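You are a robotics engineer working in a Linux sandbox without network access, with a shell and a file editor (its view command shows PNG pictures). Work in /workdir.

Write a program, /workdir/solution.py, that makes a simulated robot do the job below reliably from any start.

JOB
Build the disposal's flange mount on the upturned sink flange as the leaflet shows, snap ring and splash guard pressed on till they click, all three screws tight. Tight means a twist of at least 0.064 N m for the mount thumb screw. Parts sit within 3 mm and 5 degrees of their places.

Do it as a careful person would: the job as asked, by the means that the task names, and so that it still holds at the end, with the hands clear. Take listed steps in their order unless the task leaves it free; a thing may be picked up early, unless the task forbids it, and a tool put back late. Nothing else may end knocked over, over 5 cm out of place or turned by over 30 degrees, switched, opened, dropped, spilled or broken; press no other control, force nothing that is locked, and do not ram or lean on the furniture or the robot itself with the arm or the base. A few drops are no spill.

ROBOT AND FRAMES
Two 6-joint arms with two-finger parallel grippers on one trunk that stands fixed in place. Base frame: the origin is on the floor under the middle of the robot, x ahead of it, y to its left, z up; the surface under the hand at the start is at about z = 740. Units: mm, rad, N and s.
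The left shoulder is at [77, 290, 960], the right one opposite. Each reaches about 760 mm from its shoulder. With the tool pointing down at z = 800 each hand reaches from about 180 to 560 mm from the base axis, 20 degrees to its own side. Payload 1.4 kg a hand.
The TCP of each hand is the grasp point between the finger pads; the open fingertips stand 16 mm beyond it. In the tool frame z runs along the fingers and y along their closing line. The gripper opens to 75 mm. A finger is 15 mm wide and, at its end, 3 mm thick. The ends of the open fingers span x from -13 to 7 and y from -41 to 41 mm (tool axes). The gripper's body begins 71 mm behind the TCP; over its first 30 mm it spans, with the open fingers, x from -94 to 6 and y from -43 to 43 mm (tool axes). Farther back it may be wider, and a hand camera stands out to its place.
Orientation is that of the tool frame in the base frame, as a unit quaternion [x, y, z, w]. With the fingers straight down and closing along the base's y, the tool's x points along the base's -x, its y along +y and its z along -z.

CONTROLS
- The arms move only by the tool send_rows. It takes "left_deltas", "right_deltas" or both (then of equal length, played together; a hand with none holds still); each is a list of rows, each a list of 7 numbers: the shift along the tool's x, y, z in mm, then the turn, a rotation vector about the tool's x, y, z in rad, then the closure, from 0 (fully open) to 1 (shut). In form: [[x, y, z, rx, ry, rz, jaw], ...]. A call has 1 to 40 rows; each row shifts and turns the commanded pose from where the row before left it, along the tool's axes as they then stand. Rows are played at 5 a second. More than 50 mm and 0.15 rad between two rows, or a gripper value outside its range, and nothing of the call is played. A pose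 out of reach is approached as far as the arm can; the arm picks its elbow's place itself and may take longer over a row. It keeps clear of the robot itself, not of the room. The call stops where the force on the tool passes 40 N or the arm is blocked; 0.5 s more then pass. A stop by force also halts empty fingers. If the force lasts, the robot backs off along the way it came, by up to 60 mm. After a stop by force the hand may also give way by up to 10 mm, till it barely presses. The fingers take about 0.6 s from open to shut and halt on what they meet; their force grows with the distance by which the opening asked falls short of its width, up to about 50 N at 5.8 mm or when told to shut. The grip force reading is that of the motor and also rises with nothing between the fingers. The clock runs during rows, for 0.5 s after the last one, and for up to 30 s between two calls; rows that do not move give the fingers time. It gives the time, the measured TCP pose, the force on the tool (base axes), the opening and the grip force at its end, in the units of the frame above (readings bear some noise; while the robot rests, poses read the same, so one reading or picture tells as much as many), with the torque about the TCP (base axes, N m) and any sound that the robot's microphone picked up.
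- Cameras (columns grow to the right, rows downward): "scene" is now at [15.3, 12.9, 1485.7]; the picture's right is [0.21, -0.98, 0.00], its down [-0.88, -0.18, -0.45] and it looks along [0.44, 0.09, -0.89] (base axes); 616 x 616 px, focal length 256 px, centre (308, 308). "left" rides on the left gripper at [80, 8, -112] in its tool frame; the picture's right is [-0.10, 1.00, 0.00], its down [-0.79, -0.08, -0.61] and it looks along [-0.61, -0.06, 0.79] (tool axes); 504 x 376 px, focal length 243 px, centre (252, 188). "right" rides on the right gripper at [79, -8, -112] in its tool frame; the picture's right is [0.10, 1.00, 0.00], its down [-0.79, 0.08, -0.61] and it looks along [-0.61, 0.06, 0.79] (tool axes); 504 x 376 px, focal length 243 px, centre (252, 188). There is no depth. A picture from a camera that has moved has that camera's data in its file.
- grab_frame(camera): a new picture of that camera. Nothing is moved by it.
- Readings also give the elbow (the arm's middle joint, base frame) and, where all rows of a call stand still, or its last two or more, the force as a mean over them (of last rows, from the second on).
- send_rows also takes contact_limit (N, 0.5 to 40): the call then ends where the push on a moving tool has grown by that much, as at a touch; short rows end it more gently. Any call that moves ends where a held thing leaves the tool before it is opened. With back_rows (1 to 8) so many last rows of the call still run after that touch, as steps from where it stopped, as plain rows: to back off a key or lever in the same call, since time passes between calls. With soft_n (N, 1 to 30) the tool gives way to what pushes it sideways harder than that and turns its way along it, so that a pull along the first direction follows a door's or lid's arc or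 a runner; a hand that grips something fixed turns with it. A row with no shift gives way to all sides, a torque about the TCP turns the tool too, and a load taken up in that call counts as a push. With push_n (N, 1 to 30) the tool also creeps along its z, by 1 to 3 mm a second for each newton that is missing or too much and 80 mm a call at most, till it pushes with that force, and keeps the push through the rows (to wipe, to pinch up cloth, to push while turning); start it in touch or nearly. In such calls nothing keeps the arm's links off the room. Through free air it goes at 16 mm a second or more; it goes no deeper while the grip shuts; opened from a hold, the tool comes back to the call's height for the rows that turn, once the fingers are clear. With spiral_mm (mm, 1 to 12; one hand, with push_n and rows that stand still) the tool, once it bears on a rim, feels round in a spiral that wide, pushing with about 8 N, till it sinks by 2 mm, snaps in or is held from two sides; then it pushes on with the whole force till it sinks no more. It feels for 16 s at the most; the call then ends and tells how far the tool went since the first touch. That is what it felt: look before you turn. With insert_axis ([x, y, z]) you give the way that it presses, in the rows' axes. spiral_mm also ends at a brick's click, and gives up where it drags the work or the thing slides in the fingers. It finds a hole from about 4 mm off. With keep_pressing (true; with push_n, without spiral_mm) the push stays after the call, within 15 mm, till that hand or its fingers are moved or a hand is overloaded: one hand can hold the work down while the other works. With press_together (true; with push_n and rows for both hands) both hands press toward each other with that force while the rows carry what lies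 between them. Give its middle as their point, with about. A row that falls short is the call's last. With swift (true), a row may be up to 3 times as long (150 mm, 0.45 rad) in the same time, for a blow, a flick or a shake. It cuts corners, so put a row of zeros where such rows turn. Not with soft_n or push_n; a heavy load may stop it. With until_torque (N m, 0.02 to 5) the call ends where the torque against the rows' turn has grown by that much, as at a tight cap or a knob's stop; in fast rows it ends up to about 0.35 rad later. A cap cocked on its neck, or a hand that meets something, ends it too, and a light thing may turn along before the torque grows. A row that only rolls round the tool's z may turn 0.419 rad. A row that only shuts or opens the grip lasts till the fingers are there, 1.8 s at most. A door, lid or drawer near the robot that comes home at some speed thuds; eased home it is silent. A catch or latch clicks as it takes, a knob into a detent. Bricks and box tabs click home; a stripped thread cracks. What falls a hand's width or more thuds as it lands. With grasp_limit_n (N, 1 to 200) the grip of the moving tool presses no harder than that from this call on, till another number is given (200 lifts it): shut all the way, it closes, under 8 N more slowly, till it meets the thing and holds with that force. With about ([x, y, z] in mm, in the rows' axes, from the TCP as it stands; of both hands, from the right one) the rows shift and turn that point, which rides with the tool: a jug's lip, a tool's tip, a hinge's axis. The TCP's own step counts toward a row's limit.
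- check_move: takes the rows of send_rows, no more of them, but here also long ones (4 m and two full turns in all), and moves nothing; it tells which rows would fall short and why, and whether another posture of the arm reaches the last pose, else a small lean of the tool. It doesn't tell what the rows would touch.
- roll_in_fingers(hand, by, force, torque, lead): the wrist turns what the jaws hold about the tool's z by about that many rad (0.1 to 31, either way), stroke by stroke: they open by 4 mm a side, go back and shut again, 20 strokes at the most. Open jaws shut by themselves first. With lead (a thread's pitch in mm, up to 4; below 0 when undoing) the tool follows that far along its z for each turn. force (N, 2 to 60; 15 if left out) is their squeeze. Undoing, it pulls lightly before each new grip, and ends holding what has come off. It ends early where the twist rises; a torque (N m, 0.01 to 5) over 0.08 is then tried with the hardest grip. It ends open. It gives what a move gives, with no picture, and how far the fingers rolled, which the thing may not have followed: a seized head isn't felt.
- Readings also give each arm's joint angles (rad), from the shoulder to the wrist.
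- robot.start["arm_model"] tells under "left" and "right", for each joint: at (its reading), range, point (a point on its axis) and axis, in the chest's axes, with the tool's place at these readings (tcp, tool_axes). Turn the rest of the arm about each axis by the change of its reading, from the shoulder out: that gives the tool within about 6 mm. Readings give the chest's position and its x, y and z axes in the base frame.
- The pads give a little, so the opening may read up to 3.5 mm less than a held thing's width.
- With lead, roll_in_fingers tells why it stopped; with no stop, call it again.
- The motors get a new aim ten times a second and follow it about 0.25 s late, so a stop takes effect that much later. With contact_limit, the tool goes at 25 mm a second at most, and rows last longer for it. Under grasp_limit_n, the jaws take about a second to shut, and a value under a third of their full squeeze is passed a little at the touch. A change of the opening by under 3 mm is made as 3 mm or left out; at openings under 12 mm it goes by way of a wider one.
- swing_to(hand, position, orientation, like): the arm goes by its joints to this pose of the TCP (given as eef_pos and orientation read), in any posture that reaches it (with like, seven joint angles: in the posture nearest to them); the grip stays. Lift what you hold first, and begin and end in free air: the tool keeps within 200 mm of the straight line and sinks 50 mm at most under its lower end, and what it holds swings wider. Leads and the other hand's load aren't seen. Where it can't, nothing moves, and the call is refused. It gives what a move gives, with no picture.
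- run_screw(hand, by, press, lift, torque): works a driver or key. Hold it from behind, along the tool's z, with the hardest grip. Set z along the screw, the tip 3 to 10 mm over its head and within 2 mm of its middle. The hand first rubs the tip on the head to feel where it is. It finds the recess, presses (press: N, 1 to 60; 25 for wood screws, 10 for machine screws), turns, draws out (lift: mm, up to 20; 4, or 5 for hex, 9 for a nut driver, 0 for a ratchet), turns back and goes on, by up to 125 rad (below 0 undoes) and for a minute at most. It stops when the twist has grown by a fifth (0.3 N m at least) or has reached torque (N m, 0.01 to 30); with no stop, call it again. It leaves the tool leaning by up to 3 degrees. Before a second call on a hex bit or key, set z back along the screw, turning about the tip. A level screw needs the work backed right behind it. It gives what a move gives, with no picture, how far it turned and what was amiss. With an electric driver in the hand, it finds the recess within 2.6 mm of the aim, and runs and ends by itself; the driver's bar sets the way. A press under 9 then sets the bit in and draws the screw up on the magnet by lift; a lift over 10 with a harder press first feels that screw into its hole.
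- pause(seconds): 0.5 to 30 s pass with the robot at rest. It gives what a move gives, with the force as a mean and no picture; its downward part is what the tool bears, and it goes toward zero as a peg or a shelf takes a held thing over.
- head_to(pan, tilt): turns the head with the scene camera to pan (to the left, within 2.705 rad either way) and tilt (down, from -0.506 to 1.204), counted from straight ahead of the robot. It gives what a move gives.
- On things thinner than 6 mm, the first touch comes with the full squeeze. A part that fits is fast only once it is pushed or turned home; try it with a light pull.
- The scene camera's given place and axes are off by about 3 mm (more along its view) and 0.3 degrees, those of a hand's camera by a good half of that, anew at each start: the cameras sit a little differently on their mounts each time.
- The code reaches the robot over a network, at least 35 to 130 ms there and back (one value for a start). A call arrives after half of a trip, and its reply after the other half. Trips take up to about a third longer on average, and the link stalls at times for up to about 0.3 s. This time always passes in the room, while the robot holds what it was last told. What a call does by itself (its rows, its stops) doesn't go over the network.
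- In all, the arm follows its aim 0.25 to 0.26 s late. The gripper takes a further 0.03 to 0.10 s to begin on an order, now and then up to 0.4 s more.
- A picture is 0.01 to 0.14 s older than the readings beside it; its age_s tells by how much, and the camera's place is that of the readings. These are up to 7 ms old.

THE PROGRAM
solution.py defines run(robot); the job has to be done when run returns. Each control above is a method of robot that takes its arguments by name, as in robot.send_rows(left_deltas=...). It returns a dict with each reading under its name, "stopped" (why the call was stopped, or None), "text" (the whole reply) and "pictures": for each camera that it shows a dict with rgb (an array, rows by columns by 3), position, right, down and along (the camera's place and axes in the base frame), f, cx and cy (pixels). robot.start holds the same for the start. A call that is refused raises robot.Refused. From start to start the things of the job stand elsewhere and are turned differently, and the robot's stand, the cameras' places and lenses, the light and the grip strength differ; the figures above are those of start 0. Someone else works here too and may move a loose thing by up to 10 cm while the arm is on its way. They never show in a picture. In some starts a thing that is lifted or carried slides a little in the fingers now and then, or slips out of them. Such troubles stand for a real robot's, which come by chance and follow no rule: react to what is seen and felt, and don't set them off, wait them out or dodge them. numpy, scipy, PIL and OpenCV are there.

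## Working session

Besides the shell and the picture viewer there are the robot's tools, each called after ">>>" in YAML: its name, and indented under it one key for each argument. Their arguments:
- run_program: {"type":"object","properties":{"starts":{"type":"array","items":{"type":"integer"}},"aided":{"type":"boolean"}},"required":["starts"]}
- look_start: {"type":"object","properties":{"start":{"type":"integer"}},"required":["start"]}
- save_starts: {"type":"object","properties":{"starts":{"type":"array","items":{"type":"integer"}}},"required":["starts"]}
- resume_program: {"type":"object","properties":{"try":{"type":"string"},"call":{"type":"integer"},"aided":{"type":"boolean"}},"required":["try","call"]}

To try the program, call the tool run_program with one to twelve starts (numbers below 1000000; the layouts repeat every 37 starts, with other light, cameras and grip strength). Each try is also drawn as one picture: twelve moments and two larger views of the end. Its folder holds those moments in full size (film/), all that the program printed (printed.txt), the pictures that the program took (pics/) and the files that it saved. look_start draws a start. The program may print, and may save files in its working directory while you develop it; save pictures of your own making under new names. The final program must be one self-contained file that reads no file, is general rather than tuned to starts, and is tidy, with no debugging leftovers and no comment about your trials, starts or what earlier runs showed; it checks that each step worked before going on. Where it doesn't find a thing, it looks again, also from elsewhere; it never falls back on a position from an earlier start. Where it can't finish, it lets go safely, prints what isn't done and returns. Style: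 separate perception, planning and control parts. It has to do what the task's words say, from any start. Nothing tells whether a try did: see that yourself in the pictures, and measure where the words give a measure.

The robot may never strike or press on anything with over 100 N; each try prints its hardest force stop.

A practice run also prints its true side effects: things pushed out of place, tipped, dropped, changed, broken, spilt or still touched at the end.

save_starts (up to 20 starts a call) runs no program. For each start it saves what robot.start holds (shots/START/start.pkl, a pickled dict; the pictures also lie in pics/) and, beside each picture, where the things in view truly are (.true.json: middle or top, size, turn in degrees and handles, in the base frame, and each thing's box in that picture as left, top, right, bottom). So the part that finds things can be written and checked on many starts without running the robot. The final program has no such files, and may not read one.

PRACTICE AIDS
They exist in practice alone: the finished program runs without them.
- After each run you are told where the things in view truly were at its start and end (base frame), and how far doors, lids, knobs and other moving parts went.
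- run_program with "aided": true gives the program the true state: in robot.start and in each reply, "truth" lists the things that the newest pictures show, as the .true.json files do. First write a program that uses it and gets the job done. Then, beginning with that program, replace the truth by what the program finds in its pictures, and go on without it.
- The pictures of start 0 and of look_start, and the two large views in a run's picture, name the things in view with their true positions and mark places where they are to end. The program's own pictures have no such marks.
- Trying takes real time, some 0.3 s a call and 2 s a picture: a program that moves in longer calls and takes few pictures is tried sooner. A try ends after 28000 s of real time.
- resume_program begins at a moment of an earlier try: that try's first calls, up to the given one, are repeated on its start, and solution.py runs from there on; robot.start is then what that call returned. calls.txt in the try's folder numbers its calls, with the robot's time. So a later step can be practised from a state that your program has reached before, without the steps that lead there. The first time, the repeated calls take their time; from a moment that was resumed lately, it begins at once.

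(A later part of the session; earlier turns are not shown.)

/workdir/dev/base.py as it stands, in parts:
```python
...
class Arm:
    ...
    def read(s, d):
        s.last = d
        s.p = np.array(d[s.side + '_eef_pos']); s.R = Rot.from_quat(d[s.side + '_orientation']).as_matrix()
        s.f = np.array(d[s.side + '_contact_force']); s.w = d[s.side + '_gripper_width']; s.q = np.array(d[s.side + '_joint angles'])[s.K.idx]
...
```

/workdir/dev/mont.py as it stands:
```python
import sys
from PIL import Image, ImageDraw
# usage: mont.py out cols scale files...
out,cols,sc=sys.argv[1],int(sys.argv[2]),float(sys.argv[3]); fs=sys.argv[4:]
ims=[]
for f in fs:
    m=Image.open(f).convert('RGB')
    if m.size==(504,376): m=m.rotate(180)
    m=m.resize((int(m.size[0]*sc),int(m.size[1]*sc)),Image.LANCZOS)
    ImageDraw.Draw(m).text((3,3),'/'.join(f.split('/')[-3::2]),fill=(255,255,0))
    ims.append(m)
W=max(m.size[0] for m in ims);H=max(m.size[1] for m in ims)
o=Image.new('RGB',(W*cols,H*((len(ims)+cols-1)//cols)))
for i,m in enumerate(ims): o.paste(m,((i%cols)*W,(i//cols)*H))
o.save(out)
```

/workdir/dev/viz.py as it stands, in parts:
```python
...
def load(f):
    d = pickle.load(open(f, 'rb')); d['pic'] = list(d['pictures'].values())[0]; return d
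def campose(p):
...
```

View /workdir/m.png

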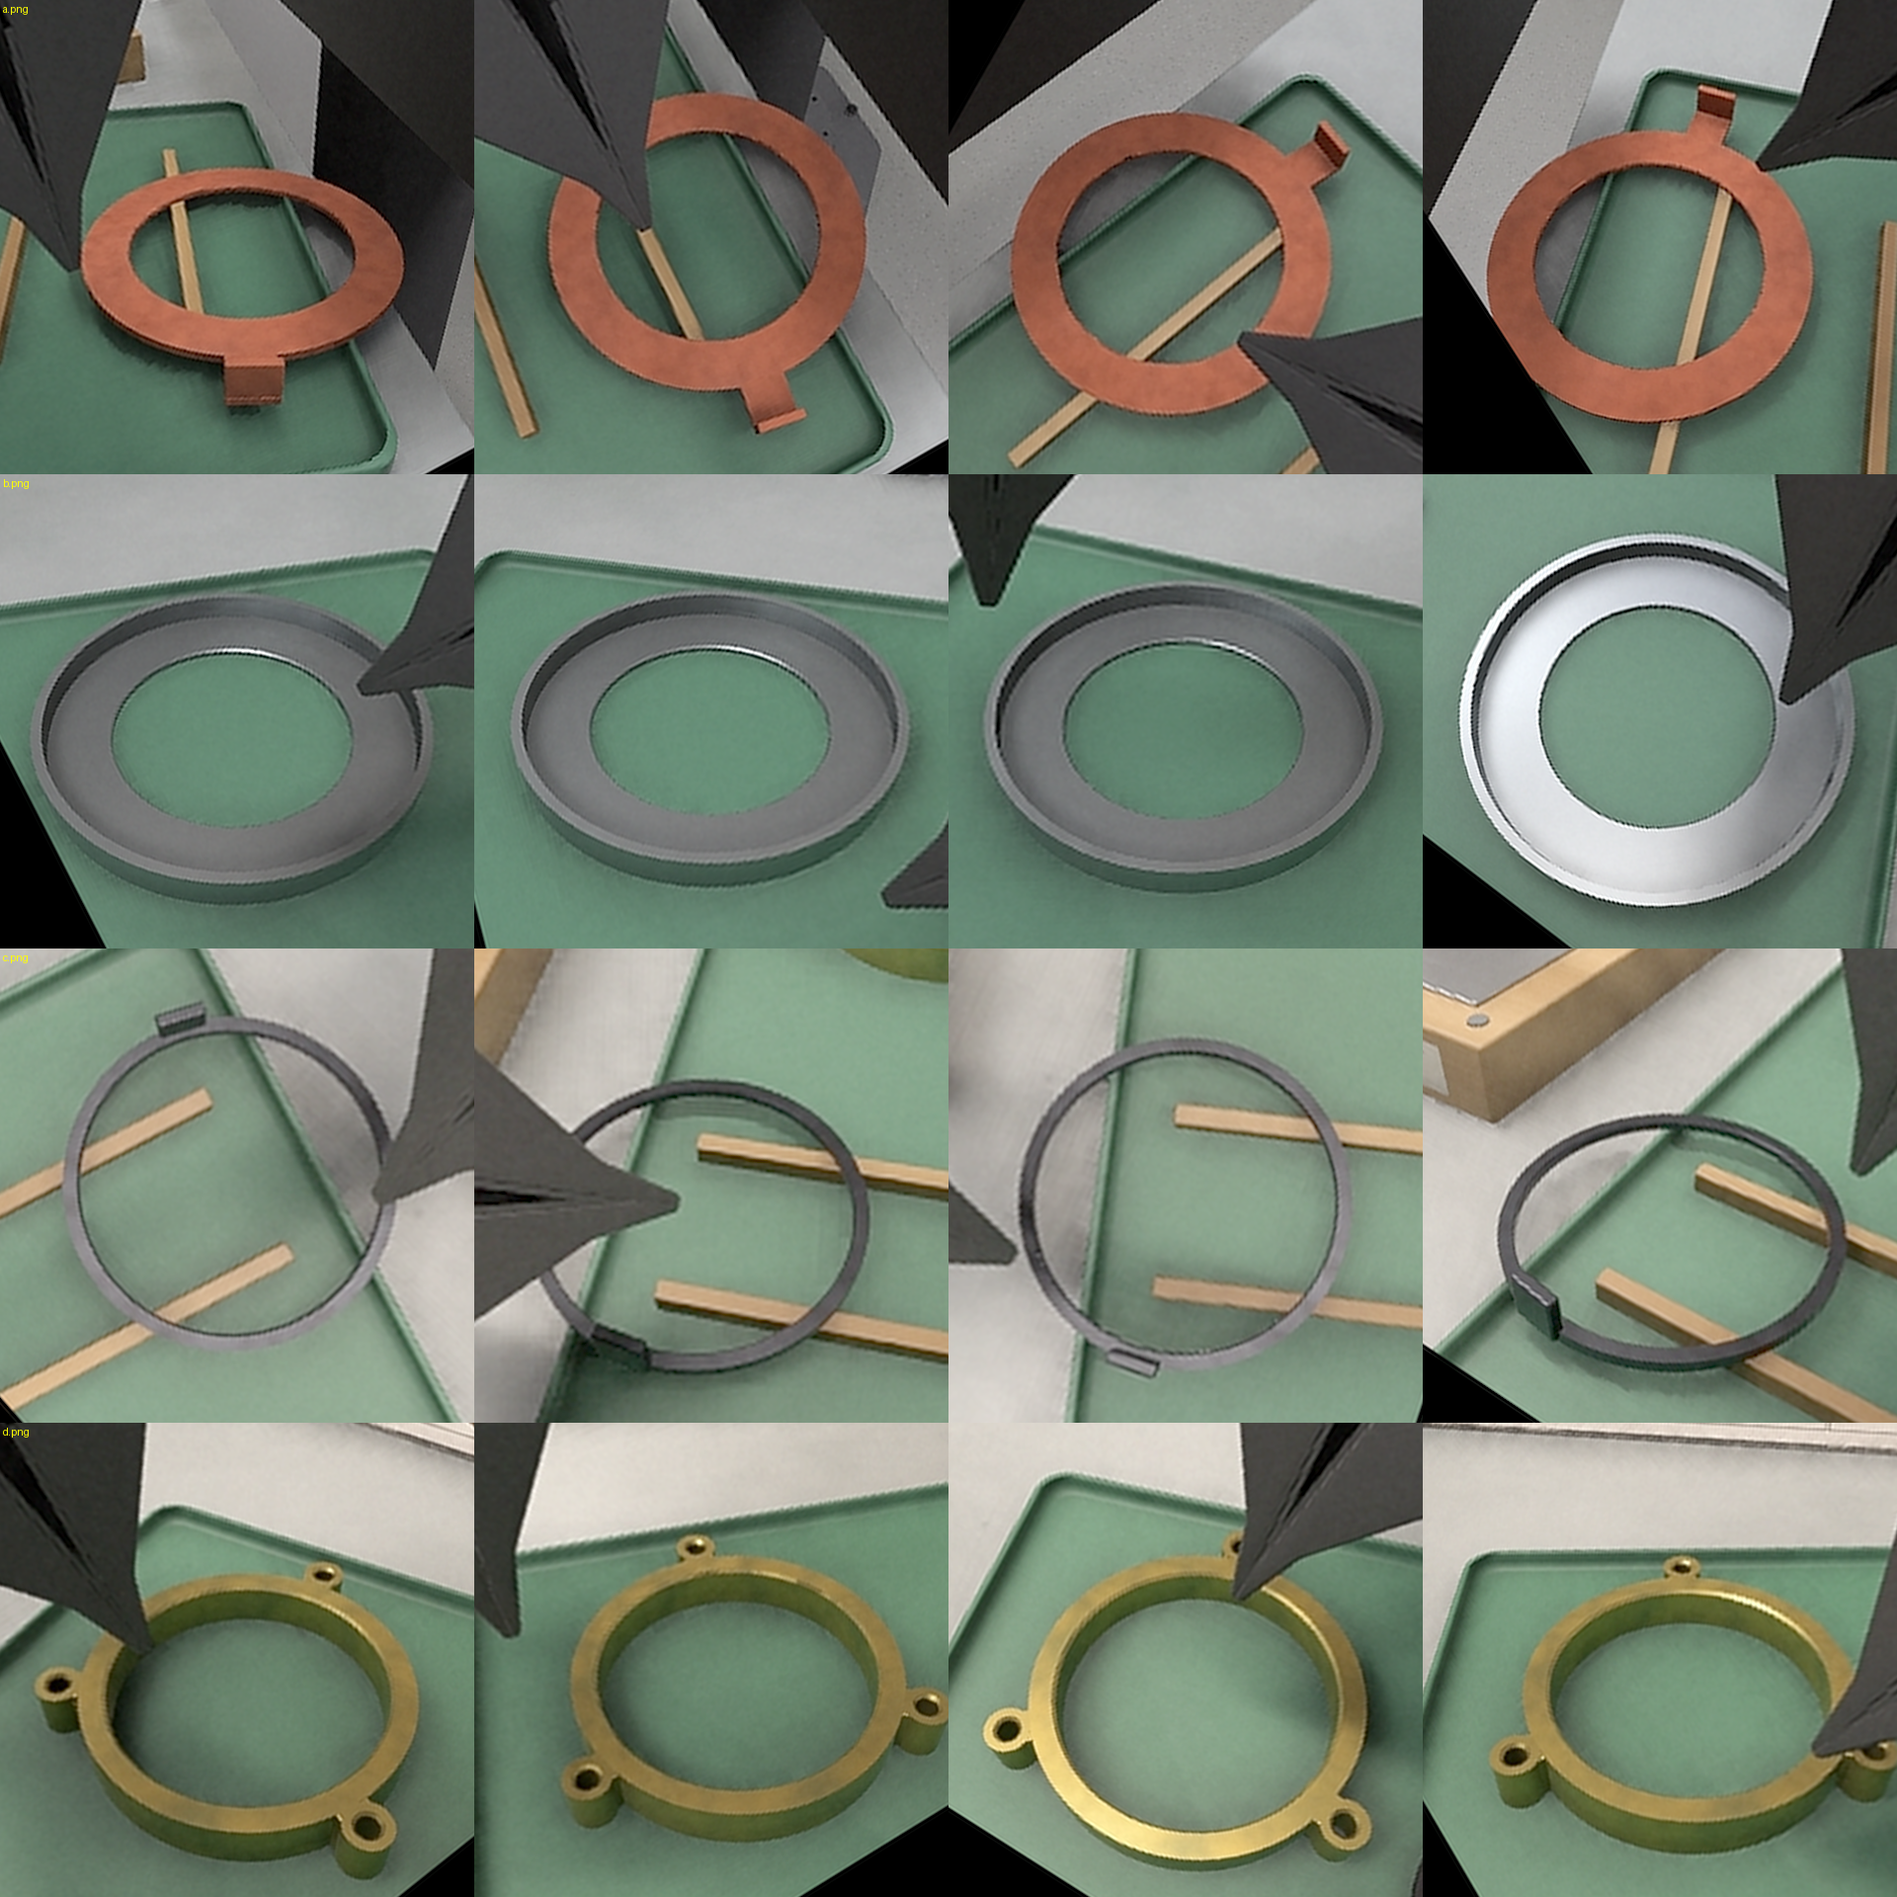

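```bash
cd /workdir; mkdir -p src; cat > src/a_geometry.py <<'E'
"""Builds the disposal's flange mount on the upturned sink flange.

Units are mm, rad and N. A pose is a 4 x 4 matrix. The parts of this file:
geometry, perception, planning, control, and the job itself.
"""
import itertools
import math

import cv2
import numpy as np
from scipy.spatial.transform import Rotation

# ======================================================================
# Geometry
# ======================================================================

TABLE = 740.0
UP = np.array([0.0, 0.0, 1.0])
DEG = math.pi / 180


def rotation(vector):
    return cv2.Rodrigues(np.array(vector, float))[0]


def rotation_vector(matrix):
    return Rotation.from_matrix(matrix[:3, :3]).as_rotvec()


def pose(matrix=np.eye(3), place=(0, 0, 0)):
    result = np.eye(4)
    result[:3, :3], result[:3, 3] = matrix[:3, :3], place
    return result


def shift(x, y, z):
    return pose(place=(x, y, z))


def turn(x=0.0, y=0.0, z=0.0):
    return pose(rotation((x, y, z)))


def level(x, y, z, yaw):
    return pose(rotation((0, 0, yaw)), (x, y, z))


def inverse(frame):
    return pose(frame[:3, :3].T, -frame[:3, :3].T @ frame[:3, 3])


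def apply(frame, points):
    return np.asarray(points, float) @ frame[:3, :3].T + frame[:3, 3]


def nudged(frame, step):
    """The frame, shifted by step[:3] and turned about its origin by step[3:]."""
    return pose(rotation(step[3:]) @ frame[:3, :3], frame[:3, 3] + step[:3])


def offset(frame, origin):
    """The step that nudges origin to frame."""
    return np.r_[frame[:3, 3] - origin[:3, 3], rotation_vector(frame[:3, :3] @ origin[:3, :3].T)]


def yaw_of(frame):
    return math.atan2(frame[1, 0] - frame[0, 1], frame[0, 0] + frame[1, 1])


def tilt_of(frame):
    return math.acos(min(1.0, abs(frame[2, 2])))


def wrap(angle, period=2 * math.pi):
    return (angle + period / 2) % period - period / 2


def norm(vector):
    return float(np.linalg.norm(vector))


DOWN = turn(y=math.pi)
E
cat > src/b_shapes.py <<'E'


# ======================================================================
# Perception: what the things look like
# ======================================================================

# How an edge differs from its outside, in brightness, warmth and greenness.
ANY, BRIGHT, DARK = (0, 0, 0), (1, 0, 0), (-1, 0, 0)
WARM, COOL, GREEN, NOT_GREEN = (0, 1, 0), (0, -1, 0), (0, 0, 1), (0, 0, -1)
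# An edge counts always, where its wall faces the camera, or where it faces away.
ALWAYS, FRONT, BACK = 0, 1, -1


class Shape:
    """Points on a thing's edges, and the solid rings that may hide them."""

    def __init__(self):
        self.rows, self.posts, self.solids = np.zeros((0, 14)), [], []

    def _add(self, points, tangents, normals, look, side, key):
        tail = np.tile([*look, side, key], (len(points), 1))
        self.rows = np.vstack([self.rows, np.hstack([points, tangents, normals, tail])])

    def circle(self, radius, z, look, side=ALWAYS, centre=(0, 0), hole=False, key=False, gap=1.0):
        count = max(12, int(round(radius)) * 2)
        angle = np.arange(count)[::int(gap)] * 2 * math.pi / count
        out = np.c_[np.cos(angle), np.sin(angle), 0 * angle]
        self._add(radius * out + [*centre, z], np.cross(UP, out), -out if hole else out, look, side, key)

    def line(self, start, end, normal, look, side=ALWAYS, count=5, key=False):
        start, end = np.array(start, float), np.array(end, float)
        share = (np.arange(count)[:, None] + 1) / (count + 1)
        ones = np.ones((count, 1))
        self._add(start + share * (end - start), ones * (end - start) / norm(end - start),
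                  ones * normal, look, side, key)

    def rectangle(self, x0, x1, y0, y1, z, look, side=ALWAYS, count=20, key=False, corner=0):
        for x, out in ((x0, -1), (x1, 1)):
            self.line((x, y0 + corner, z), (x, y1 - corner, z), (out, 0, 0), look, side, count, key)
        for y, out in ((y0, -1), (y1, 1)):
            self.line((x0 + corner, y, z), (x1 - corner, y, z), (0, out, 0), look, side, count, key)

    def wall(self, radius, bottom, top, look, **options):
        """The outline of a round wall: its foot in front and its top behind."""
        self.circle(radius, bottom, look, FRONT, **options)
        self.circle(radius, top, look, BACK, **options)

    def post(self, radius, bottom, top, look, centre=(0, 0), count=5, key=False):
        """An upright cylinder, whose side edges depend on the viewpoint."""
        self.posts.append((np.array(centre, float), radius, bottom, top, look, count, key))

    def solid(self, inner, outer, bottom, top, centre=(0, 0)):
        self.solids.append((np.array(centre, float), inner, outer, bottom, top))

    def hides(self, points, eye, slack=0.3):
        hidden, ray = np.zeros(len(points), bool), eye - points
        rise = np.where(np.abs(ray[:, 2]) < 1e-6, 1e-6, ray[:, 2])
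        for centre, inner, outer, bottom, top in self.solids:
            a, b = (bottom + slack - points[:, 2]) / rise, (top - slack - points[:, 2]) / rise
            enter, leave = np.maximum(np.minimum(a, b), 0), np.minimum(np.maximum(a, b), 1)
            start, run = points[:, :2] - centre, ray[:, :2]
            closest = np.clip(-(start * run).sum(1) / ((run * run).sum(1) + 1e-9), enter, leave)
            near, first, last = (np.hypot(*(start + run * t[:, None]).T) for t in (closest, enter, leave))
            hidden |= (leave > enter) & (near < outer - slack) & (np.maximum(first, last) > inner + slack)
        return hidden

    def edges(self, eye):
        """The rows of the edge points that can be seen from eye."""
        sides = Shape()
        for centre, radius, bottom, top, look, count, key in self.posts:
            towards = eye[:2] - centre
            if norm(towards) > 3 * radius:
                for sign in (-1, 1):
                    angle = math.atan2(towards[1], towards[0]) + sign * math.acos(radius / norm(towards))
                    out = np.array([math.cos(angle), math.sin(angle)])
                    foot = centre + radius * out
                    sides.line((*foot, bottom), (*foot, top), (*out, 0), look, count=count, key=key)
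        rows = np.vstack([self.rows, sides.rows])
        facing = ((eye - rows[:, :3]) * rows[:, 6:9]).sum(1)
        return rows[(rows[:, 12] * facing >= 0) & ~self.hides(rows[:, :3], eye)]
E
cat > src/c_view.py <<'E'


# ======================================================================
# Perception: pictures and edge fits
# ======================================================================

# The left hand's outline in its own picture, with the jaws open and shut.
HAND_OPEN = np.array([(188, 160), (165, 190), (95, 252), (82, 274), (130, 345), (150, 376), (370, 376),
                      (410, 335), (446, 276), (412, 230), (340, 175), (317, 149), (313, 165), (328, 262),
                      (258, 268), (258, 300), (194, 300), (194, 175)], float)
HAND_SHUT = np.array([(250, 155), (238, 182), (188, 245), (148, 278), (130, 345), (150, 376), (385, 376),
                      (398, 335), (385, 290), (312, 238), (264, 182), (253, 155), (250, 170), (252, 262),
                      (252, 268), (252, 300), (252, 300), (252, 170)], float)


class View:
    """A hand camera's picture with the camera's pose."""

    def __init__(self, picture, camera, side, opening):
        self.camera, self.focal = camera, picture["f"]
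        self.middle = np.array([picture["cx"], picture["cy"]], float)
        image = cv2.GaussianBlur(picture["rgb"].astype(np.float32), (0, 0), 0.6)
        red, green, blue = cv2.split(image)
        total = red + green + blue + 30
        self.channels = np.dstack([np.sqrt(total / 765), (red - blue) / total,
                                   (1.5 * green - 0.75 * (red + blue)) / total])
        self.size = np.array(image.shape[1::-1])
        outline = HAND_SHUT + (HAND_OPEN - HAND_SHUT) * opening / 75
        if side == "right":
            outline = outline * [-1, 1] + [self.size[0], 0]
        hand = cv2.fillPoly(np.zeros(image.shape[:2], np.uint8), [outline.round().astype(np.int32)], 1)
        self.blocked = cv2.dilate(hand, cv2.getStructuringElement(cv2.MORPH_ELLIPSE, (11, 11))) > 0
        self.blocked[:3] = self.blocked[-3:] = self.blocked[:, :3] = self.blocked[:, -3:] = True

    @property
    def eye(self):
        return self.camera[:3, 3]

    def project(self, points):
        local = (points - self.eye) @ self.camera[:3, :3]
        depth = np.where(local[..., 2:] > 10, local[..., 2:], 1e-3)
        return local[..., :2] / depth * self.focal + self.middle

    def shows(self, pixels):
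        index = np.clip(pixels, 0, self.size - 1).astype(int)
        return ~self.blocked[index[..., 1], index[..., 0]]

    def sample(self, pixels):
        return cv2.remap(self.channels, np.clip(pixels - 0.5, -9, 999).astype(np.float32), None,
                         cv2.INTER_CUBIC, borderMode=cv2.BORDER_REPLICATE)

    def expect(self, shape, frame, others=()):
        """The edge points in view: their rows, pixels and outward directions."""
        rows = shape.edges(apply(inverse(frame), self.eye))
        points = apply(frame, rows[:, :3])
        pixels = self.project(points)
        seen = self.shows(pixels)
        for other, place in others:
            back = inverse(place)
            seen &= ~other.hides(apply(back, points), apply(back, self.eye), slack=-1.0)
        rows, points, pixels = rows[seen], points[seen], pixels[seen]
        along = self.project(points + 0.1 * rows[:, 3:6] @ frame[:3, :3].T) - pixels
        outside = self.project(points + 0.1 * rows[:, 6:9] @ frame[:3, :3].T) - pixels
        out = along[:, ::-1] * [1, -1] / (np.linalg.norm(along, axis=1, keepdims=True) + 1e-12)
        return rows, pixels, out * np.where((out * outside).sum(1, keepdims=True) < 0, -1, 1)

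    def find_edges(self, looks, pixels, out, spread):
        """For each point, the distance to the likeliest edge across it, and a weight."""
        if not len(pixels):
            return np.zeros(0), np.zeros(0)
        reach = math.ceil(2.5 * spread) + 1.5
        steps = np.arange(-reach, reach + 0.1, 0.5)
        grid = pixels[:, None] + steps[None, :, None] * out[:, None]
        beside = (out[:, ::-1] * [1, -1])[:, None]
        profile = sum(self.sample(grid + k * beside) for k in (-1, 0, 1)) / 3
        change = profile[:, :-2] - profile[:, 2:]
        edge = np.where(looks.any(1)[:, None], (change * looks[:, None]).sum(2), np.linalg.norm(change, axis=2))
        before, here, after, steps = edge[:, :-2], edge[:, 1:-1], edge[:, 2:], steps[2:-2]
        peak = (here >= before) & (here > after) & (here > 0.01)
        merit = np.where(peak, np.sqrt(np.abs(here)) * np.exp(-0.5 * (steps / spread) ** 2), 0)
        best = (np.arange(len(pixels)), merit.argmax(1))
        bend = np.minimum(before[best] - 2 * here[best] + after[best], -1e-9)
        distance = steps[best[1]] + np.clip(0.25 * (before[best] - after[best]) / bend, -0.5, 0.5)
        return distance, np.where(merit[best] > 0, np.minimum(1, here[best] / 0.035), 0)

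    def sensitivity(self, points, out, origin):
        """How the points move across their edges as their thing is nudged."""
        local = (points - self.eye) @ self.camera[:3, :3]
        gain = np.c_[out, -(out * local[:, :2]).sum(1) / local[:, 2]] * self.focal / local[:, 2:]
        gain = gain @ self.camera[:3, :3].T
        return np.c_[gain, np.cross(points - origin, gain)]


class Fit:
    """A fitted pose, its information matrix, and the share of its edges that the picture bears out."""

    def __init__(self, frame, information, rows, agrees):
        self.frame, self.information, self.count = frame, information, len(rows)
        key = rows[:, 13] > 0
        self.support = agrees.mean() if len(rows) else 0.0
        self.key_count, self.key_support = key.sum(), agrees[key].mean() if key.any() else 0.0


def fit_shape(view, shape, frame, leeway, spreads=(4, 2.5, 1.5, 1, 1), others=(), prior=None):
    """Fits a shape to the picture's edges; leeway is the spread of the six nudges about the prior."""
    prior = frame if prior is None else prior
    stiffness = np.diag(1 / np.array(leeway, float) ** 2)
    for spread in spreads:
        rows, pixels, out = view.expect(shape, frame, others)
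        distance, strength = view.find_edges(rows[:, 9:12], pixels, out, spread)
        target = pixels + distance[:, None] * out
        scale = max(0.35, 0.35 * spread)
        for _ in range(3):
            points = apply(frame, rows[:, :3])
            miss = ((target - view.project(points)) * out).sum(1)
            weight = strength / (1 + (miss / scale) ** 2) / (2 * scale) ** 2
            slope = view.sensitivity(points, out, frame[:3, 3])
            information = slope.T @ (slope * weight[:, None])
            pull = slope.T @ (weight * miss) + stiffness @ offset(prior, frame)
            frame = nudged(frame, np.linalg.solve(information + stiffness, pull))
    return Fit(frame, information, rows, (strength > 0.3) * np.exp(-0.5 * (miss / 0.7) ** 2))
E
cat > dev/lib.py <<'E'
import pickle, glob, sys, time
from PIL import Image
for _f in sorted(glob.glob('/workdir/src/[a-y]_*.py')): exec(compile(open(_f).read(), _f, 'exec'))
np.set_printoptions(precision=2, suppress=True, linewidth=170)
def load(f):
    d = pickle.load(open(f, 'rb')); d['pic'] = list(d['pictures'].values())[0]; return d
def truth(d, name): return [t for t in d['truth'] if t['name'] == name]
def overlay(view, rgb, items, sc=3, crop=True, size=None):
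    im = cv2.resize(rgb, None, fx=sc, fy=sc, interpolation=cv2.INTER_CUBIC); allp = []
    for shape, frame, *o in items:
        rows, px, out = view.expect(shape, frame, *o); allp.append(px)
        for (u, v), r in zip(px, rows): cv2.circle(im, (int((u * sc - .5) * 16), int((v * sc - .5) * 16)), 14, (255, 0, 255) if not r[13] else (0, 255, 255), -1, cv2.LINE_AA, 4)
    px = np.vstack(allp)
    if crop and len(px):
        a = np.maximum((px.min(0) - 8) * sc, 0).astype(int); b = ((px.max(0) + 8) * sc).astype(int); im = im[a[1]:b[1], a[0]:b[0]]
    if size: k = size / max(im.shape[:2]); im = cv2.resize(im, None, fx=k, fy=k, interpolation=cv2.INTER_AREA if k < 1 else cv2.INTER_CUBIC)
    return im
def sheet(ims, cols, out='/workdir/m.png', rot=True, labels=None):
    H = max(m.shape[0] for m in ims); W = max(m.shape[1] for m in ims)
    o = np.zeros((H * ((len(ims) + cols - 1) // cols), W * cols, 3), np.uint8)
    for i, m in enumerate(ims):
        m = np.ascontiguousarray(m[::-1, ::-1] if rot else m)
        if labels: cv2.putText(m, str(labels[i]), (3, 14), 0, 0.5, (255, 255, 0), 1, cv2.LINE_AA)
        o[(i // cols) * H:(i // cols) * H + m.shape[0], (i % cols) * W:(i % cols) * W + m.shape[1]] = m
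    Image.fromarray(o).save(out)
E
cat > dev/geo.py <<'E'
exec(open('/workdir/dev/lib.py').read())
C=pickle.load(open('dev/cams9.pkl','rb'))
def gasket(g):
    s=Shape(); ro,ri,t,w,r1,r2,h=g
    s.wall(ro,0,t,WARM); s.wall(ri,0,t,WARM,hole=True); s.solid(ri,ro,0,t)
    s.rows=s.rows[~((s.rows[:,0]>50)&(np.abs(s.rows[:,1])<13))]
    for y in (-1,1):
        s.line((60,y*w,0),(r2,y*w,0),(0,y,0),WARM,FRONT,key=True); s.line((60,y*w,t),(r1,y*w,t),(0,y,0),WARM,BACK,key=True)
        s.line((r1/2+r2/2,y*w,3),(r1/2+r2/2,y*w,h),(0,y,0),WARM,key=True,count=3)
    s.line((r2,-w,h),(r2,w,h),(1,0,0),WARM,BACK,key=True);s.line((r2,-w,0),(r2,w,0),(1,0,0),WARM,FRONT,key=True)
    s.line((r1,-w,h),(r1,w,h),(-1,0,0),ANY,key=True)
    return s
def backup(g):
    s=Shape(); ro,rr,ri,t,h=g
    s.circle(ro,h,ANY); s.circle(rr,h,ANY,FRONT,hole=True); s.circle(rr,t,ANY,FRONT,hole=True); s.wall(ri,0,t,NOT_GREEN,hole=True); s.solid(ri,ro,0,t); s.solid(rr,ro,0,h)
    return s
def mount(g):
    s=Shape(); ro,ri,h,rl,rb,rh=g
    s.circle(ro,h,WARM,BACK); s.circle(ro,0,WARM,FRONT); s.wall(ri,0,h,WARM,hole=True); s.circle(ro,h,BRIGHT,FRONT); s.circle(ri,h,BRIGHT,FRONT,hole=True); s.solid(ri,ro,0,h)
    for a in (90,210,330):
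        c=(rl*math.cos(a*DEG),rl*math.sin(a*DEG)); s.wall(rb,0,h,WARM,centre=c,key=True); s.circle(rh,h,BRIGHT,centre=c,hole=True,key=True); s.solid(rh,rb,0,h,c); s.post(rb,0,h,WARM,c,key=True,count=3)
    return s
def snap(g):
    s=Shape(); ro,ri,t,w,r1,r2,h=g
    s.wall(ro,0,t,DARK); s.wall(ri,0,t,DARK,hole=True); s.solid(ri,ro,0,t)
    s.rows=s.rows[~((s.rows[:,0]>30)&(np.abs(s.rows[:,1])<13))]
    for y in (-1,1):
        s.line((r1/2+r2/2,y*w,3),(r1/2+r2/2,y*w,h),(0,y,0),DARK,key=True,count=3)
    s.line((r2,-w,h),(r2,w,h),(1,0,0),DARK,BACK,key=True);s.line((r2,-w,0),(r2,w,0),(1,0,0),DARK,FRONT,key=True)
    s.line((r1,-w,h),(r1,w,h),(-1,0,0),DARK,BACK,key=True)
    return s
def guard(g):
    s=Shape(); rf,f0,f1,ro,ri,h,rh,m0,m1=g
    s.wall(rf,f0,f1,DARK); s.circle(ro,h,DARK,BACK); s.circle(ro,h,BRIGHT,FRONT); s.circle(ri,h,BRIGHT,FRONT,hole=True); s.circle(ri,m1,DARK,FRONT,hole=True); s.wall(rh,m0,m1,DARK,hole=True)
    s.solid(ri,ro,0,h); s.solid(ri,rf,f0,f1)
    return s
def screw(g):
    s=Shape(); rh,h0,h,rs,rc,c1,rv,v1=g
    s.circle(rh,h,NOT_GREEN); s.circle(rh,h0,ANY,FRONT); s.post(rh,h0,h,ANY); s.post(rs,c1,h0,ANY); s.post(rv,-3,v1,DARK); s.circle(rv,-3,DARK,FRONT);s.circle(rv,v1,DARK,BACK); s.circle(rc,c1,BRIGHT)
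    s.solid(-1,rh,h0,h); s.solid(-1,rs,0,h); s.solid(-1,rv,-3,v1)
    return s
def tray(g):
    s=Shape(); a,b,h=g
    s.rectangle(-a,a,-b,b,h,GREEN,BACK,corner=15); s.rectangle(-a,a,-b,b,0,GREEN,FRONT,corner=15)
    return s
P=dict(gasket=(gasket,'fiber gasket',[60,42.5,3,9,73,76,16],{0:60},8,8),backup=(backup,'backup ring',[68.5,65.5,42.5,3,13],{0:68.5},0,6.5),
 mount=(mount,'mounting ring',[52,42.5,16,57,7,3.5],{2:16},0,8),snap=(snap,'snap ring',[47,42.5,3,7,46,49,15],{0:47},1,7.5),
 guard=(guard,'splash guard',[42.5,7,10,39,34,21,5,0,2],{0:42.5,5:21},0,10.5),screw=(screw,'mount thumb screw',[10,40,50.5,3,5,17,7.5,15],{2:50.5},0,25.5),
 rtray=(tray,'mounting ring tray',[125,165,12],{0:125},0,11),ltray=(tray,'backup ring tray',[125,165,12],{0:125},0,6))
name=sys.argv[1]; mk,tn,g,fix,cx,cz=P[name]; g=np.array(g,float)
V=[];F=[];D=[]
for st in (7,17):
  for f in sorted(glob.glob('runs/009_start%d/%s*.pkl'%(st,name))):
    d=load(f); v=View(d['pic'],pose(*C[f]),d['side'],d['w']); T=sorted(truth(d,tn),key=lambda t:t['centre'])
    if not T: continue
    t=T[len(T)//2]; fr=level(*t['centre'],t['yaw']*DEG)@shift(-cx,-7 if name=='mount' else 0,-cz)
    if name in('gasket','snap'): fr[2,3]=752
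    best=max((fit_shape(v,mk(g),nudged(fr,np.r_[dx,dy,0,0,0,0]),[10,10,4,.05,.05,.05],(5,4,2.5,1.5,1,1),prior=fr) for dx in(-6,0,6) for dy in (-6,0,6)),key=lambda f:f.support)
    print(f[-20:],'%.2f %.2f'%(best.support,best.key_support),offset(best.frame,fr)*[1,1,1,57,57,57])
    if best.support>0.45: V.append(v);F.append([best.frame,fr]);D.append(d)
g0=g.copy(); n=len(g)
for it in range(8):
    N=n+6*len(V); H=np.zeros((N,N)); b=np.zeros(N); s=mk(g); sp=[mk(g+1e-4*e) for e in np.eye(n)]
    for k,v in enumerate(V):
        fr=F[k][0]; rows,px,out=v.expect(s,fr); dist,w=v.find_edges(rows[:,9:12],px,out,1.5 if it<3 else 1); w=w/(1+(dist/.5)**2)/.25
        J=np.zeros((len(rows),N)); J[:,n+6*k:n+6*k+6]=v.sensitivity(apply(fr,rows[:,:3]),out,fr[:3,3])
        for i,s2 in enumerate(sp):
            r2,p2,_=v.expect(s2,fr)
            if len(p2)==len(px): J[:,i]=((p2-px)*out).sum(1)/1e-4
        H+=J.T@(J*w[:,None]); b+=J.T@(w*dist)
        S=np.diag(1/np.array([4,4,2,.03,.03,.05])**2); sl=slice(n+6*k,n+6*k+6); H[sl,sl]+=S; b[sl]+=S@offset(F[k][1],fr)
    S=np.array([1e6 if i in fix else .3 for i in range(n)]); H[:n,:n]+=np.diag(S); b[:n]+=S*(g0-g)
    x=np.linalg.solve(H,b); g=g+x[:n]
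    for k in range(len(V)): F[k][0]=nudged(F[k][0],x[n+6*k:n+6*k+6])
print(name,g,'+-',np.sqrt(np.diag(np.linalg.inv(H))[:n]))
print('z',np.array([f[0][2,3] for f in F]))
k=np.linspace(0,len(V)-1,6).astype(int)
sheet([overlay(V[i],D[i]['pic']['rgb'],[(mk(g),F[i][0])],5,size=600) for i in k],3,'dev/geo_%s.png'%name)
E
for n in gasket backup mount snap guard screw rtray; do python3 dev/geo.py $n | tail -9; done
```

```text
start17/gasket03.pkl 0.63 0.47 [-3.89 -7.67  0.52  0.83  1.57  0.04]
start17/gasket04.pkl 0.68 0.64 [-3.2  -5.86  3.12  1.1   1.61  1.49]
start17/gasket05.pkl 0.65 0.40 [-2.4  -6.74  1.39  0.23  0.52  0.04]
start17/gasket06.pkl 0.72 0.74 [ -1.79 -10.11   2.53   0.46   1.27   0.45]
start17/gasket07.pkl 0.67 0.58 [-1.5  -9.08 -2.    1.35  1.52  0.66]
start17/gasket08.pkl 0.78 0.54 [-1.11 -8.71  3.53  0.96 -0.25 -0.16]
start17/gasket09.pkl 0.70 0.55 [ 2.29 -6.25 -0.8  -0.17 -1.26 -0.45]
gasket [60.   42.5   3.94  8.05 72.81 75.93 16.38] +- [0.   1.83 0.05 0.04 0.05 0.06 0.11]
z [751.57 749.17 753.3  751.95 751.09 751.66 751.63 752.3  751.32 751.24 754.79 749.51 755.98 751.7  754.17 752.15 754.11 749.18 754.82 750.34]
start17/backup03.pkl 0.68 0.00 [-3.3  -7.04  1.76 -0.1   0.13  0.  ]
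start17/backup04.pkl 0.66 0.00 [-3.74 -6.66 -0.02  0.06 -0.09  0.  ]
start17/backup05.pkl 0.69 0.00 [-4.13 -5.07  0.45 -0.18 -0.48 -0.  ]
start17/backup06.pkl 0.60 0.00 [-3.88 -6.64 -0.63  0.35  0.36  0.  ]
start17/backup07.pkl 0.68 0.00 [-2.13 -9.03  1.28 -0.14 -0.39 -0.  ]
start17/backup08.pkl 0.66 0.00 [-1.38 -9.21  0.42  0.63  0.32  0.01]
start17/backup09.pkl 0.73 0.00 [-1.76 -7.63  0.97  0.34 -0.17  0.01]
backup [68.5  64.65 43.02  2.07 11.59] +- [0.   0.02 0.02 0.05 0.05]
z [744.71 744.75 745.52 745.48 746.2  745.78 745.52 745.58 744.74 746.07 743.71 741.8  745.75 746.54 745.23 745.2  744.68 746.14 745.39 745.76]
_start17/mount03.pkl 0.53 0.52 [ 1.57 -7.71 -5.91 -0.12  0.15 -0.26]
_start17/mount04.pkl 0.49 0.61 [-1.65 -6.73 -5.99 -0.03  1.32  0.23]
_start17/mount05.pkl 0.57 0.41 [  1.96 -11.    -6.27  -0.95   0.93  -0.96]
_start17/mount06.pkl 0.57 0.45 [  2.38  -9.07 -10.83  -0.03   0.88   0.24]
_start17/mount07.pkl 0.56 0.53 [  0.47 -13.11  -7.57  -0.77   0.36   0.13]
_start17/mount08.pkl 0.57 0.65 [ -1.19 -10.25  -6.84  -2.42  -0.56   0.55]
_start17/mount09.pkl 0.54 0.49 [ -2.31 -10.76  -7.98   0.1   -0.79   0.61]
mount [50.4  42.5  16.   56.36  7.04  3.22] +- [0.02 1.83 0.   0.03 0.02 0.02]
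z [747.06 742.98 745.92 742.19 742.79 741.53 742.35 742.72 744.28 738.63 740.17 740.82 741.29 740.8  740.44 736.65 740.04 742.14 739.97]
9_start17/snap03.pkl 0.85 0.20 [-3.94 -2.25 -0.93 -0.9   1.02 -1.35]
9_start17/snap04.pkl 0.76 0.70 [-3.89 -0.26 -2.23 -1.06  1.63  0.9 ]
9_start17/snap05.pkl 0.82 0.49 [-2.83 -1.54 -1.8  -0.17  1.49  3.13]
9_start17/snap06.pkl 0.84 0.13 [-4.11 -6.35 -1.6  -1.05  1.38  0.  ]
9_start17/snap07.pkl 0.86 0.62 [-3.76 -0.58 -2.02 -1.22  1.84  0.9 ]
9_start17/snap08.pkl 0.93 0.47 [-1.78 -5.26 -1.67 -1.06  1.27 -2.87]
9_start17/snap09.pkl 0.88 0.27 [-2.08 -4.55 -2.5  -1.32  1.24 -1.29]
snap [47.   42.5   2.51  7.37 44.63 48.13 14.1 ] +- [0.   1.83 0.04 0.08 0.1  0.05 0.35]
z [748.98 749.06 749.7  748.16 750.58 749.02 747.91 748.3  748.34 748.61 751.38 749.85 751.08 751.37 749.99 750.73 750.82 750.08 750.62 749.81]
_start17/guard03.pkl 0.17 0.00 [ 1.7   0.95 -0.65  1.88  1.61  0.  ]
_start17/guard04.pkl 0.71 0.00 [ -3.2  -12.89  -5.93  -1.58   1.67   0.  ]
_start17/guard05.pkl 0.72 0.00 [-3.6  -9.62 -4.43  0.64  2.   -0.02]
_start17/guard06.pkl 0.68 0.00 [ -8.44 -11.74  -6.13  -1.68   1.35   0.01]
_start17/guard07.pkl 0.71 0.00 [ -4.76 -12.94  -5.09   1.29   1.91  -0.  ]
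_start17/guard08.pkl 0.80 0.00 [ -4.19 -12.94  -4.75   0.63   0.65   0.  ]
_start17/guard09.pkl 0.77 0.00 [ -2.35 -11.01  -6.14   1.18   1.32  -0.  ]
guard [42.5   7.95 11.26 38.24 32.93 21.    5.49 -0.34  3.68] +- [0.   0.12 0.11 0.04 0.03 0.   0.05 0.15 0.06]
z [740.67 741.68 740.91 741.77 741.28 738.97 740.76 740.45 740.64 741.58 738.79 739.16 739.12 739.83 740.57 738.82 739.62 740.26 738.86]
_start17/screw03.pkl 0.81 0.00 [ -3.97 -10.42  -6.3   -0.42   1.5    0.01]
_start17/screw04.pkl 0.78 0.00 [ -7.54 -12.03  -5.92  -0.14   0.6   -0.  ]
_start17/screw05.pkl 0.80 0.00 [ -3.49 -11.9   -2.35  -0.34   1.04   0.  ]
_start17/screw06.pkl 0.76 0.00 [-2.72 -9.43 -2.73 -1.27  0.75 -0.  ]
_start17/screw07.pkl 0.88 0.00 [ -4.3  -15.03  -5.19   0.37   0.61   0.  ]
_start17/screw08.pkl 0.85 0.00 [ -5.48 -15.02  -4.79   0.46   1.38  -0.  ]
_start17/screw09.pkl 0.73 0.00 [ -2.68 -11.11  -0.6   -1.85   1.49   0.  ]
screw [ 9.7  42.06 50.5   2.76  5.   17.12  7.27 15.51] +- [0.03 0.13 0.   0.08 0.05 0.17 0.04 0.25]
z [748.5  748.3  748.43 747.57 746.42 748.44 748.31 747.47 745.87 747.98 747.5  749.75 744.67 745.13 748.69 747.58 746.25 746.51 749.17]
9_start7/rtray05.pkl 0.86 0.00 [-3.49 -6.78 -3.9  -0.1   0.17 -0.02]
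_start17/rtray00.pkl 0.99 0.00 [-3.59 -9.83 -4.25 -0.47  0.64  0.16]
_start17/rtray01.pkl 0.95 0.00 [ -6.43 -13.    -3.48  -1.24   0.57   0.11]
_start17/rtray02.pkl 0.99 0.00 [-1.29 -9.03 -8.71 -0.65  0.49  0.26]
_start17/rtray03.pkl 0.98 0.00 [-2.76 -8.88 -5.65 -0.2   1.33  0.13]
_start17/rtray04.pkl 0.93 0.00 [-0.82 -6.4  -5.25 -0.57  1.69  0.08]
_start17/rtray05.pkl 0.97 0.00 [-2.54 -7.77 -6.37  0.44  1.07  0.25]
rtray [125.   164.99   6.28] +- [0.   0.16 0.58]
z [740.1  739.48 737.17 739.69 738.01 741.88 741.35 739.82 736.96 739.94 740.27 738.92]
```

```bash
cd /workdir; sed -i 's/\[60,42.5,3,9,73,76,16\]/[60,42.8,4,8,73,76,16]/; s/\[52,42.5,16,57,7,3.5\],{2:16}/[51,42.8,16,57,7,3.5],{3:57}/; s/\[47,42.5,3,7,46,49,15\]/[47,42.8,3,7,45,48,15]/;' dev/geo.py; for n in gasket mount snap; do python3 dev/geo.py $n | tail -2; done; python3 dev/mont.py m.png 2 0.55 dev/geo_{gasket,backup,mount,snap,guard,screw}.png; python3 - <<'E'
import json
for s in (7,17):
    import pickle
    d=pickle.load(open('/workdir/runs/009_start%d/start.pkl'%s,'rb'))
    for t in d['truth']: print(s,t['name'],t['centre'],t['size'],t['yaw'],t['tilt'],t['foot_top_z'])
E
```

```text
gasket [60.   41.87  2.61  8.07 72.3  75.49 15.67] +- [0.   0.02 0.07 0.04 0.05 0.06 0.12]
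z [752.97 751.23 754.67 753.36 752.64 752.94 753.08 753.78 753.01 752.38 756.13 750.87 757.09 752.95 755.   753.19 756.16 750.25 756.41 751.81]
mount [50.88 42.71 13.78 57.    7.17  3.13] +- [0.02 0.02 0.04 0.   0.02 0.02]
z [747.65 744.3  746.31 743.58 743.48 742.84 743.35 744.33 744.75 743.08 739.88 741.45 742.03 742.43 741.27 741.7  738.15 740.97 742.68 740.47]
snap [47.   42.56  2.61  7.33 44.63 48.09 14.05] +- [0.   0.03 0.06 0.08 0.1  0.05 0.33]
z [748.84 748.95 749.49 748.03 750.43 748.83 747.76 748.13 748.17 748.53 751.15 749.68 750.98 751.13 749.82 750.59 750.6  749.89 750.44 749.7 ]
7 upturned sink flange [368.0, 29.0, 777.0] [200.0, 200.0, 74.0] -78.0 0 [740.0, 814.0]
7 fiber gasket [227.0, 335.0, 760.0] [136.0, 120.0, 16.0] 81.0 1 [750.0, 769.0]
7 backup ring [439.0, 296.0, 750.0] [137.0, 137.0, 13.0] -92.0 0 [744.0, 757.0]
7 mounting ring [462.0, -207.0, 752.0] [112.0, 114.0, 16.0] -89.0 0 [744.0, 760.0]
7 snap ring [329.0, -178.0, 756.0] [96.0, 94.0, 15.0] 177.0 5 [743.0, 768.0]
7 mount thumb screw [252.0, -327.0, 773.0] [20.0, 20.0, 50.0] -89.0 0 [747.0, 798.0]
7 mount thumb screw [302.0, -326.0, 773.0] [20.0, 20.0, 50.0] -89.0 0 [747.0, 798.0]
7 mount thumb screw [352.0, -324.0, 773.0] [20.0, 20.0, 50.0] -89.0 0 [747.0, 798.0]
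7 splash guard [416.0, -321.0, 754.0] [85.0, 85.0, 21.0] -89.0 0 [744.0, 765.0]
7 backup ring tray [364.0, 298.0, 746.0] [250.0, 330.0, 12.0] -92.0 0 [740.0, 752.0]
7 mounting ring tray [375.0, -249.0, 751.0] [250.0, 330.0, 22.0] -89.0 0 [740.0, 762.0]
17 upturned sink flange [432.0, 2.0, 777.0] [200.0, 200.0, 74.0] -84.0 0 [740.0, 814.0]
17 fiber gasket [298.0, 297.0, 760.0] [136.0, 120.0, 16.0] 144.0 0 [752.0, 768.0]
17 backup ring [485.0, 312.0, 750.0] [137.0, 137.0, 13.0] -16.0 0 [744.0, 757.0]
17 mounting ring [511.0, -235.0, 752.0] [112.0, 114.0, 16.0] -85.0 0 [744.0, 760.0]
17 snap ring [333.0, -190.0, 759.0] [96.0, 94.0, 15.0] 174.0 1 [751.0, 767.0]
17 mount thumb screw [308.0, -367.0, 773.0] [20.0, 20.0, 50.0] -85.0 0 [747.0, 798.0]
17 mount thumb screw [358.0, -363.0, 773.0] [20.0, 20.0, 50.0] -85.0 0 [747.0, 798.0]
17 mount thumb screw [407.0, -359.0, 773.0] [20.0, 20.0, 50.0] -85.0 0 [747.0, 798.0]
17 splash guard [472.0, -352.0, 754.0] [85.0, 85.0, 21.0] -85.0 0 [744.0, 765.0]
17 mounting ring tray [426.0, -282.0, 751.0] [250.0, 330.0, 22.0] -85.0 0 [740.0, 762.0]
17 backup ring tray [411.0, 268.0, 746.0] [250.0, 330.0, 12.0] -91.0 0 [740.0, 752.0]
```

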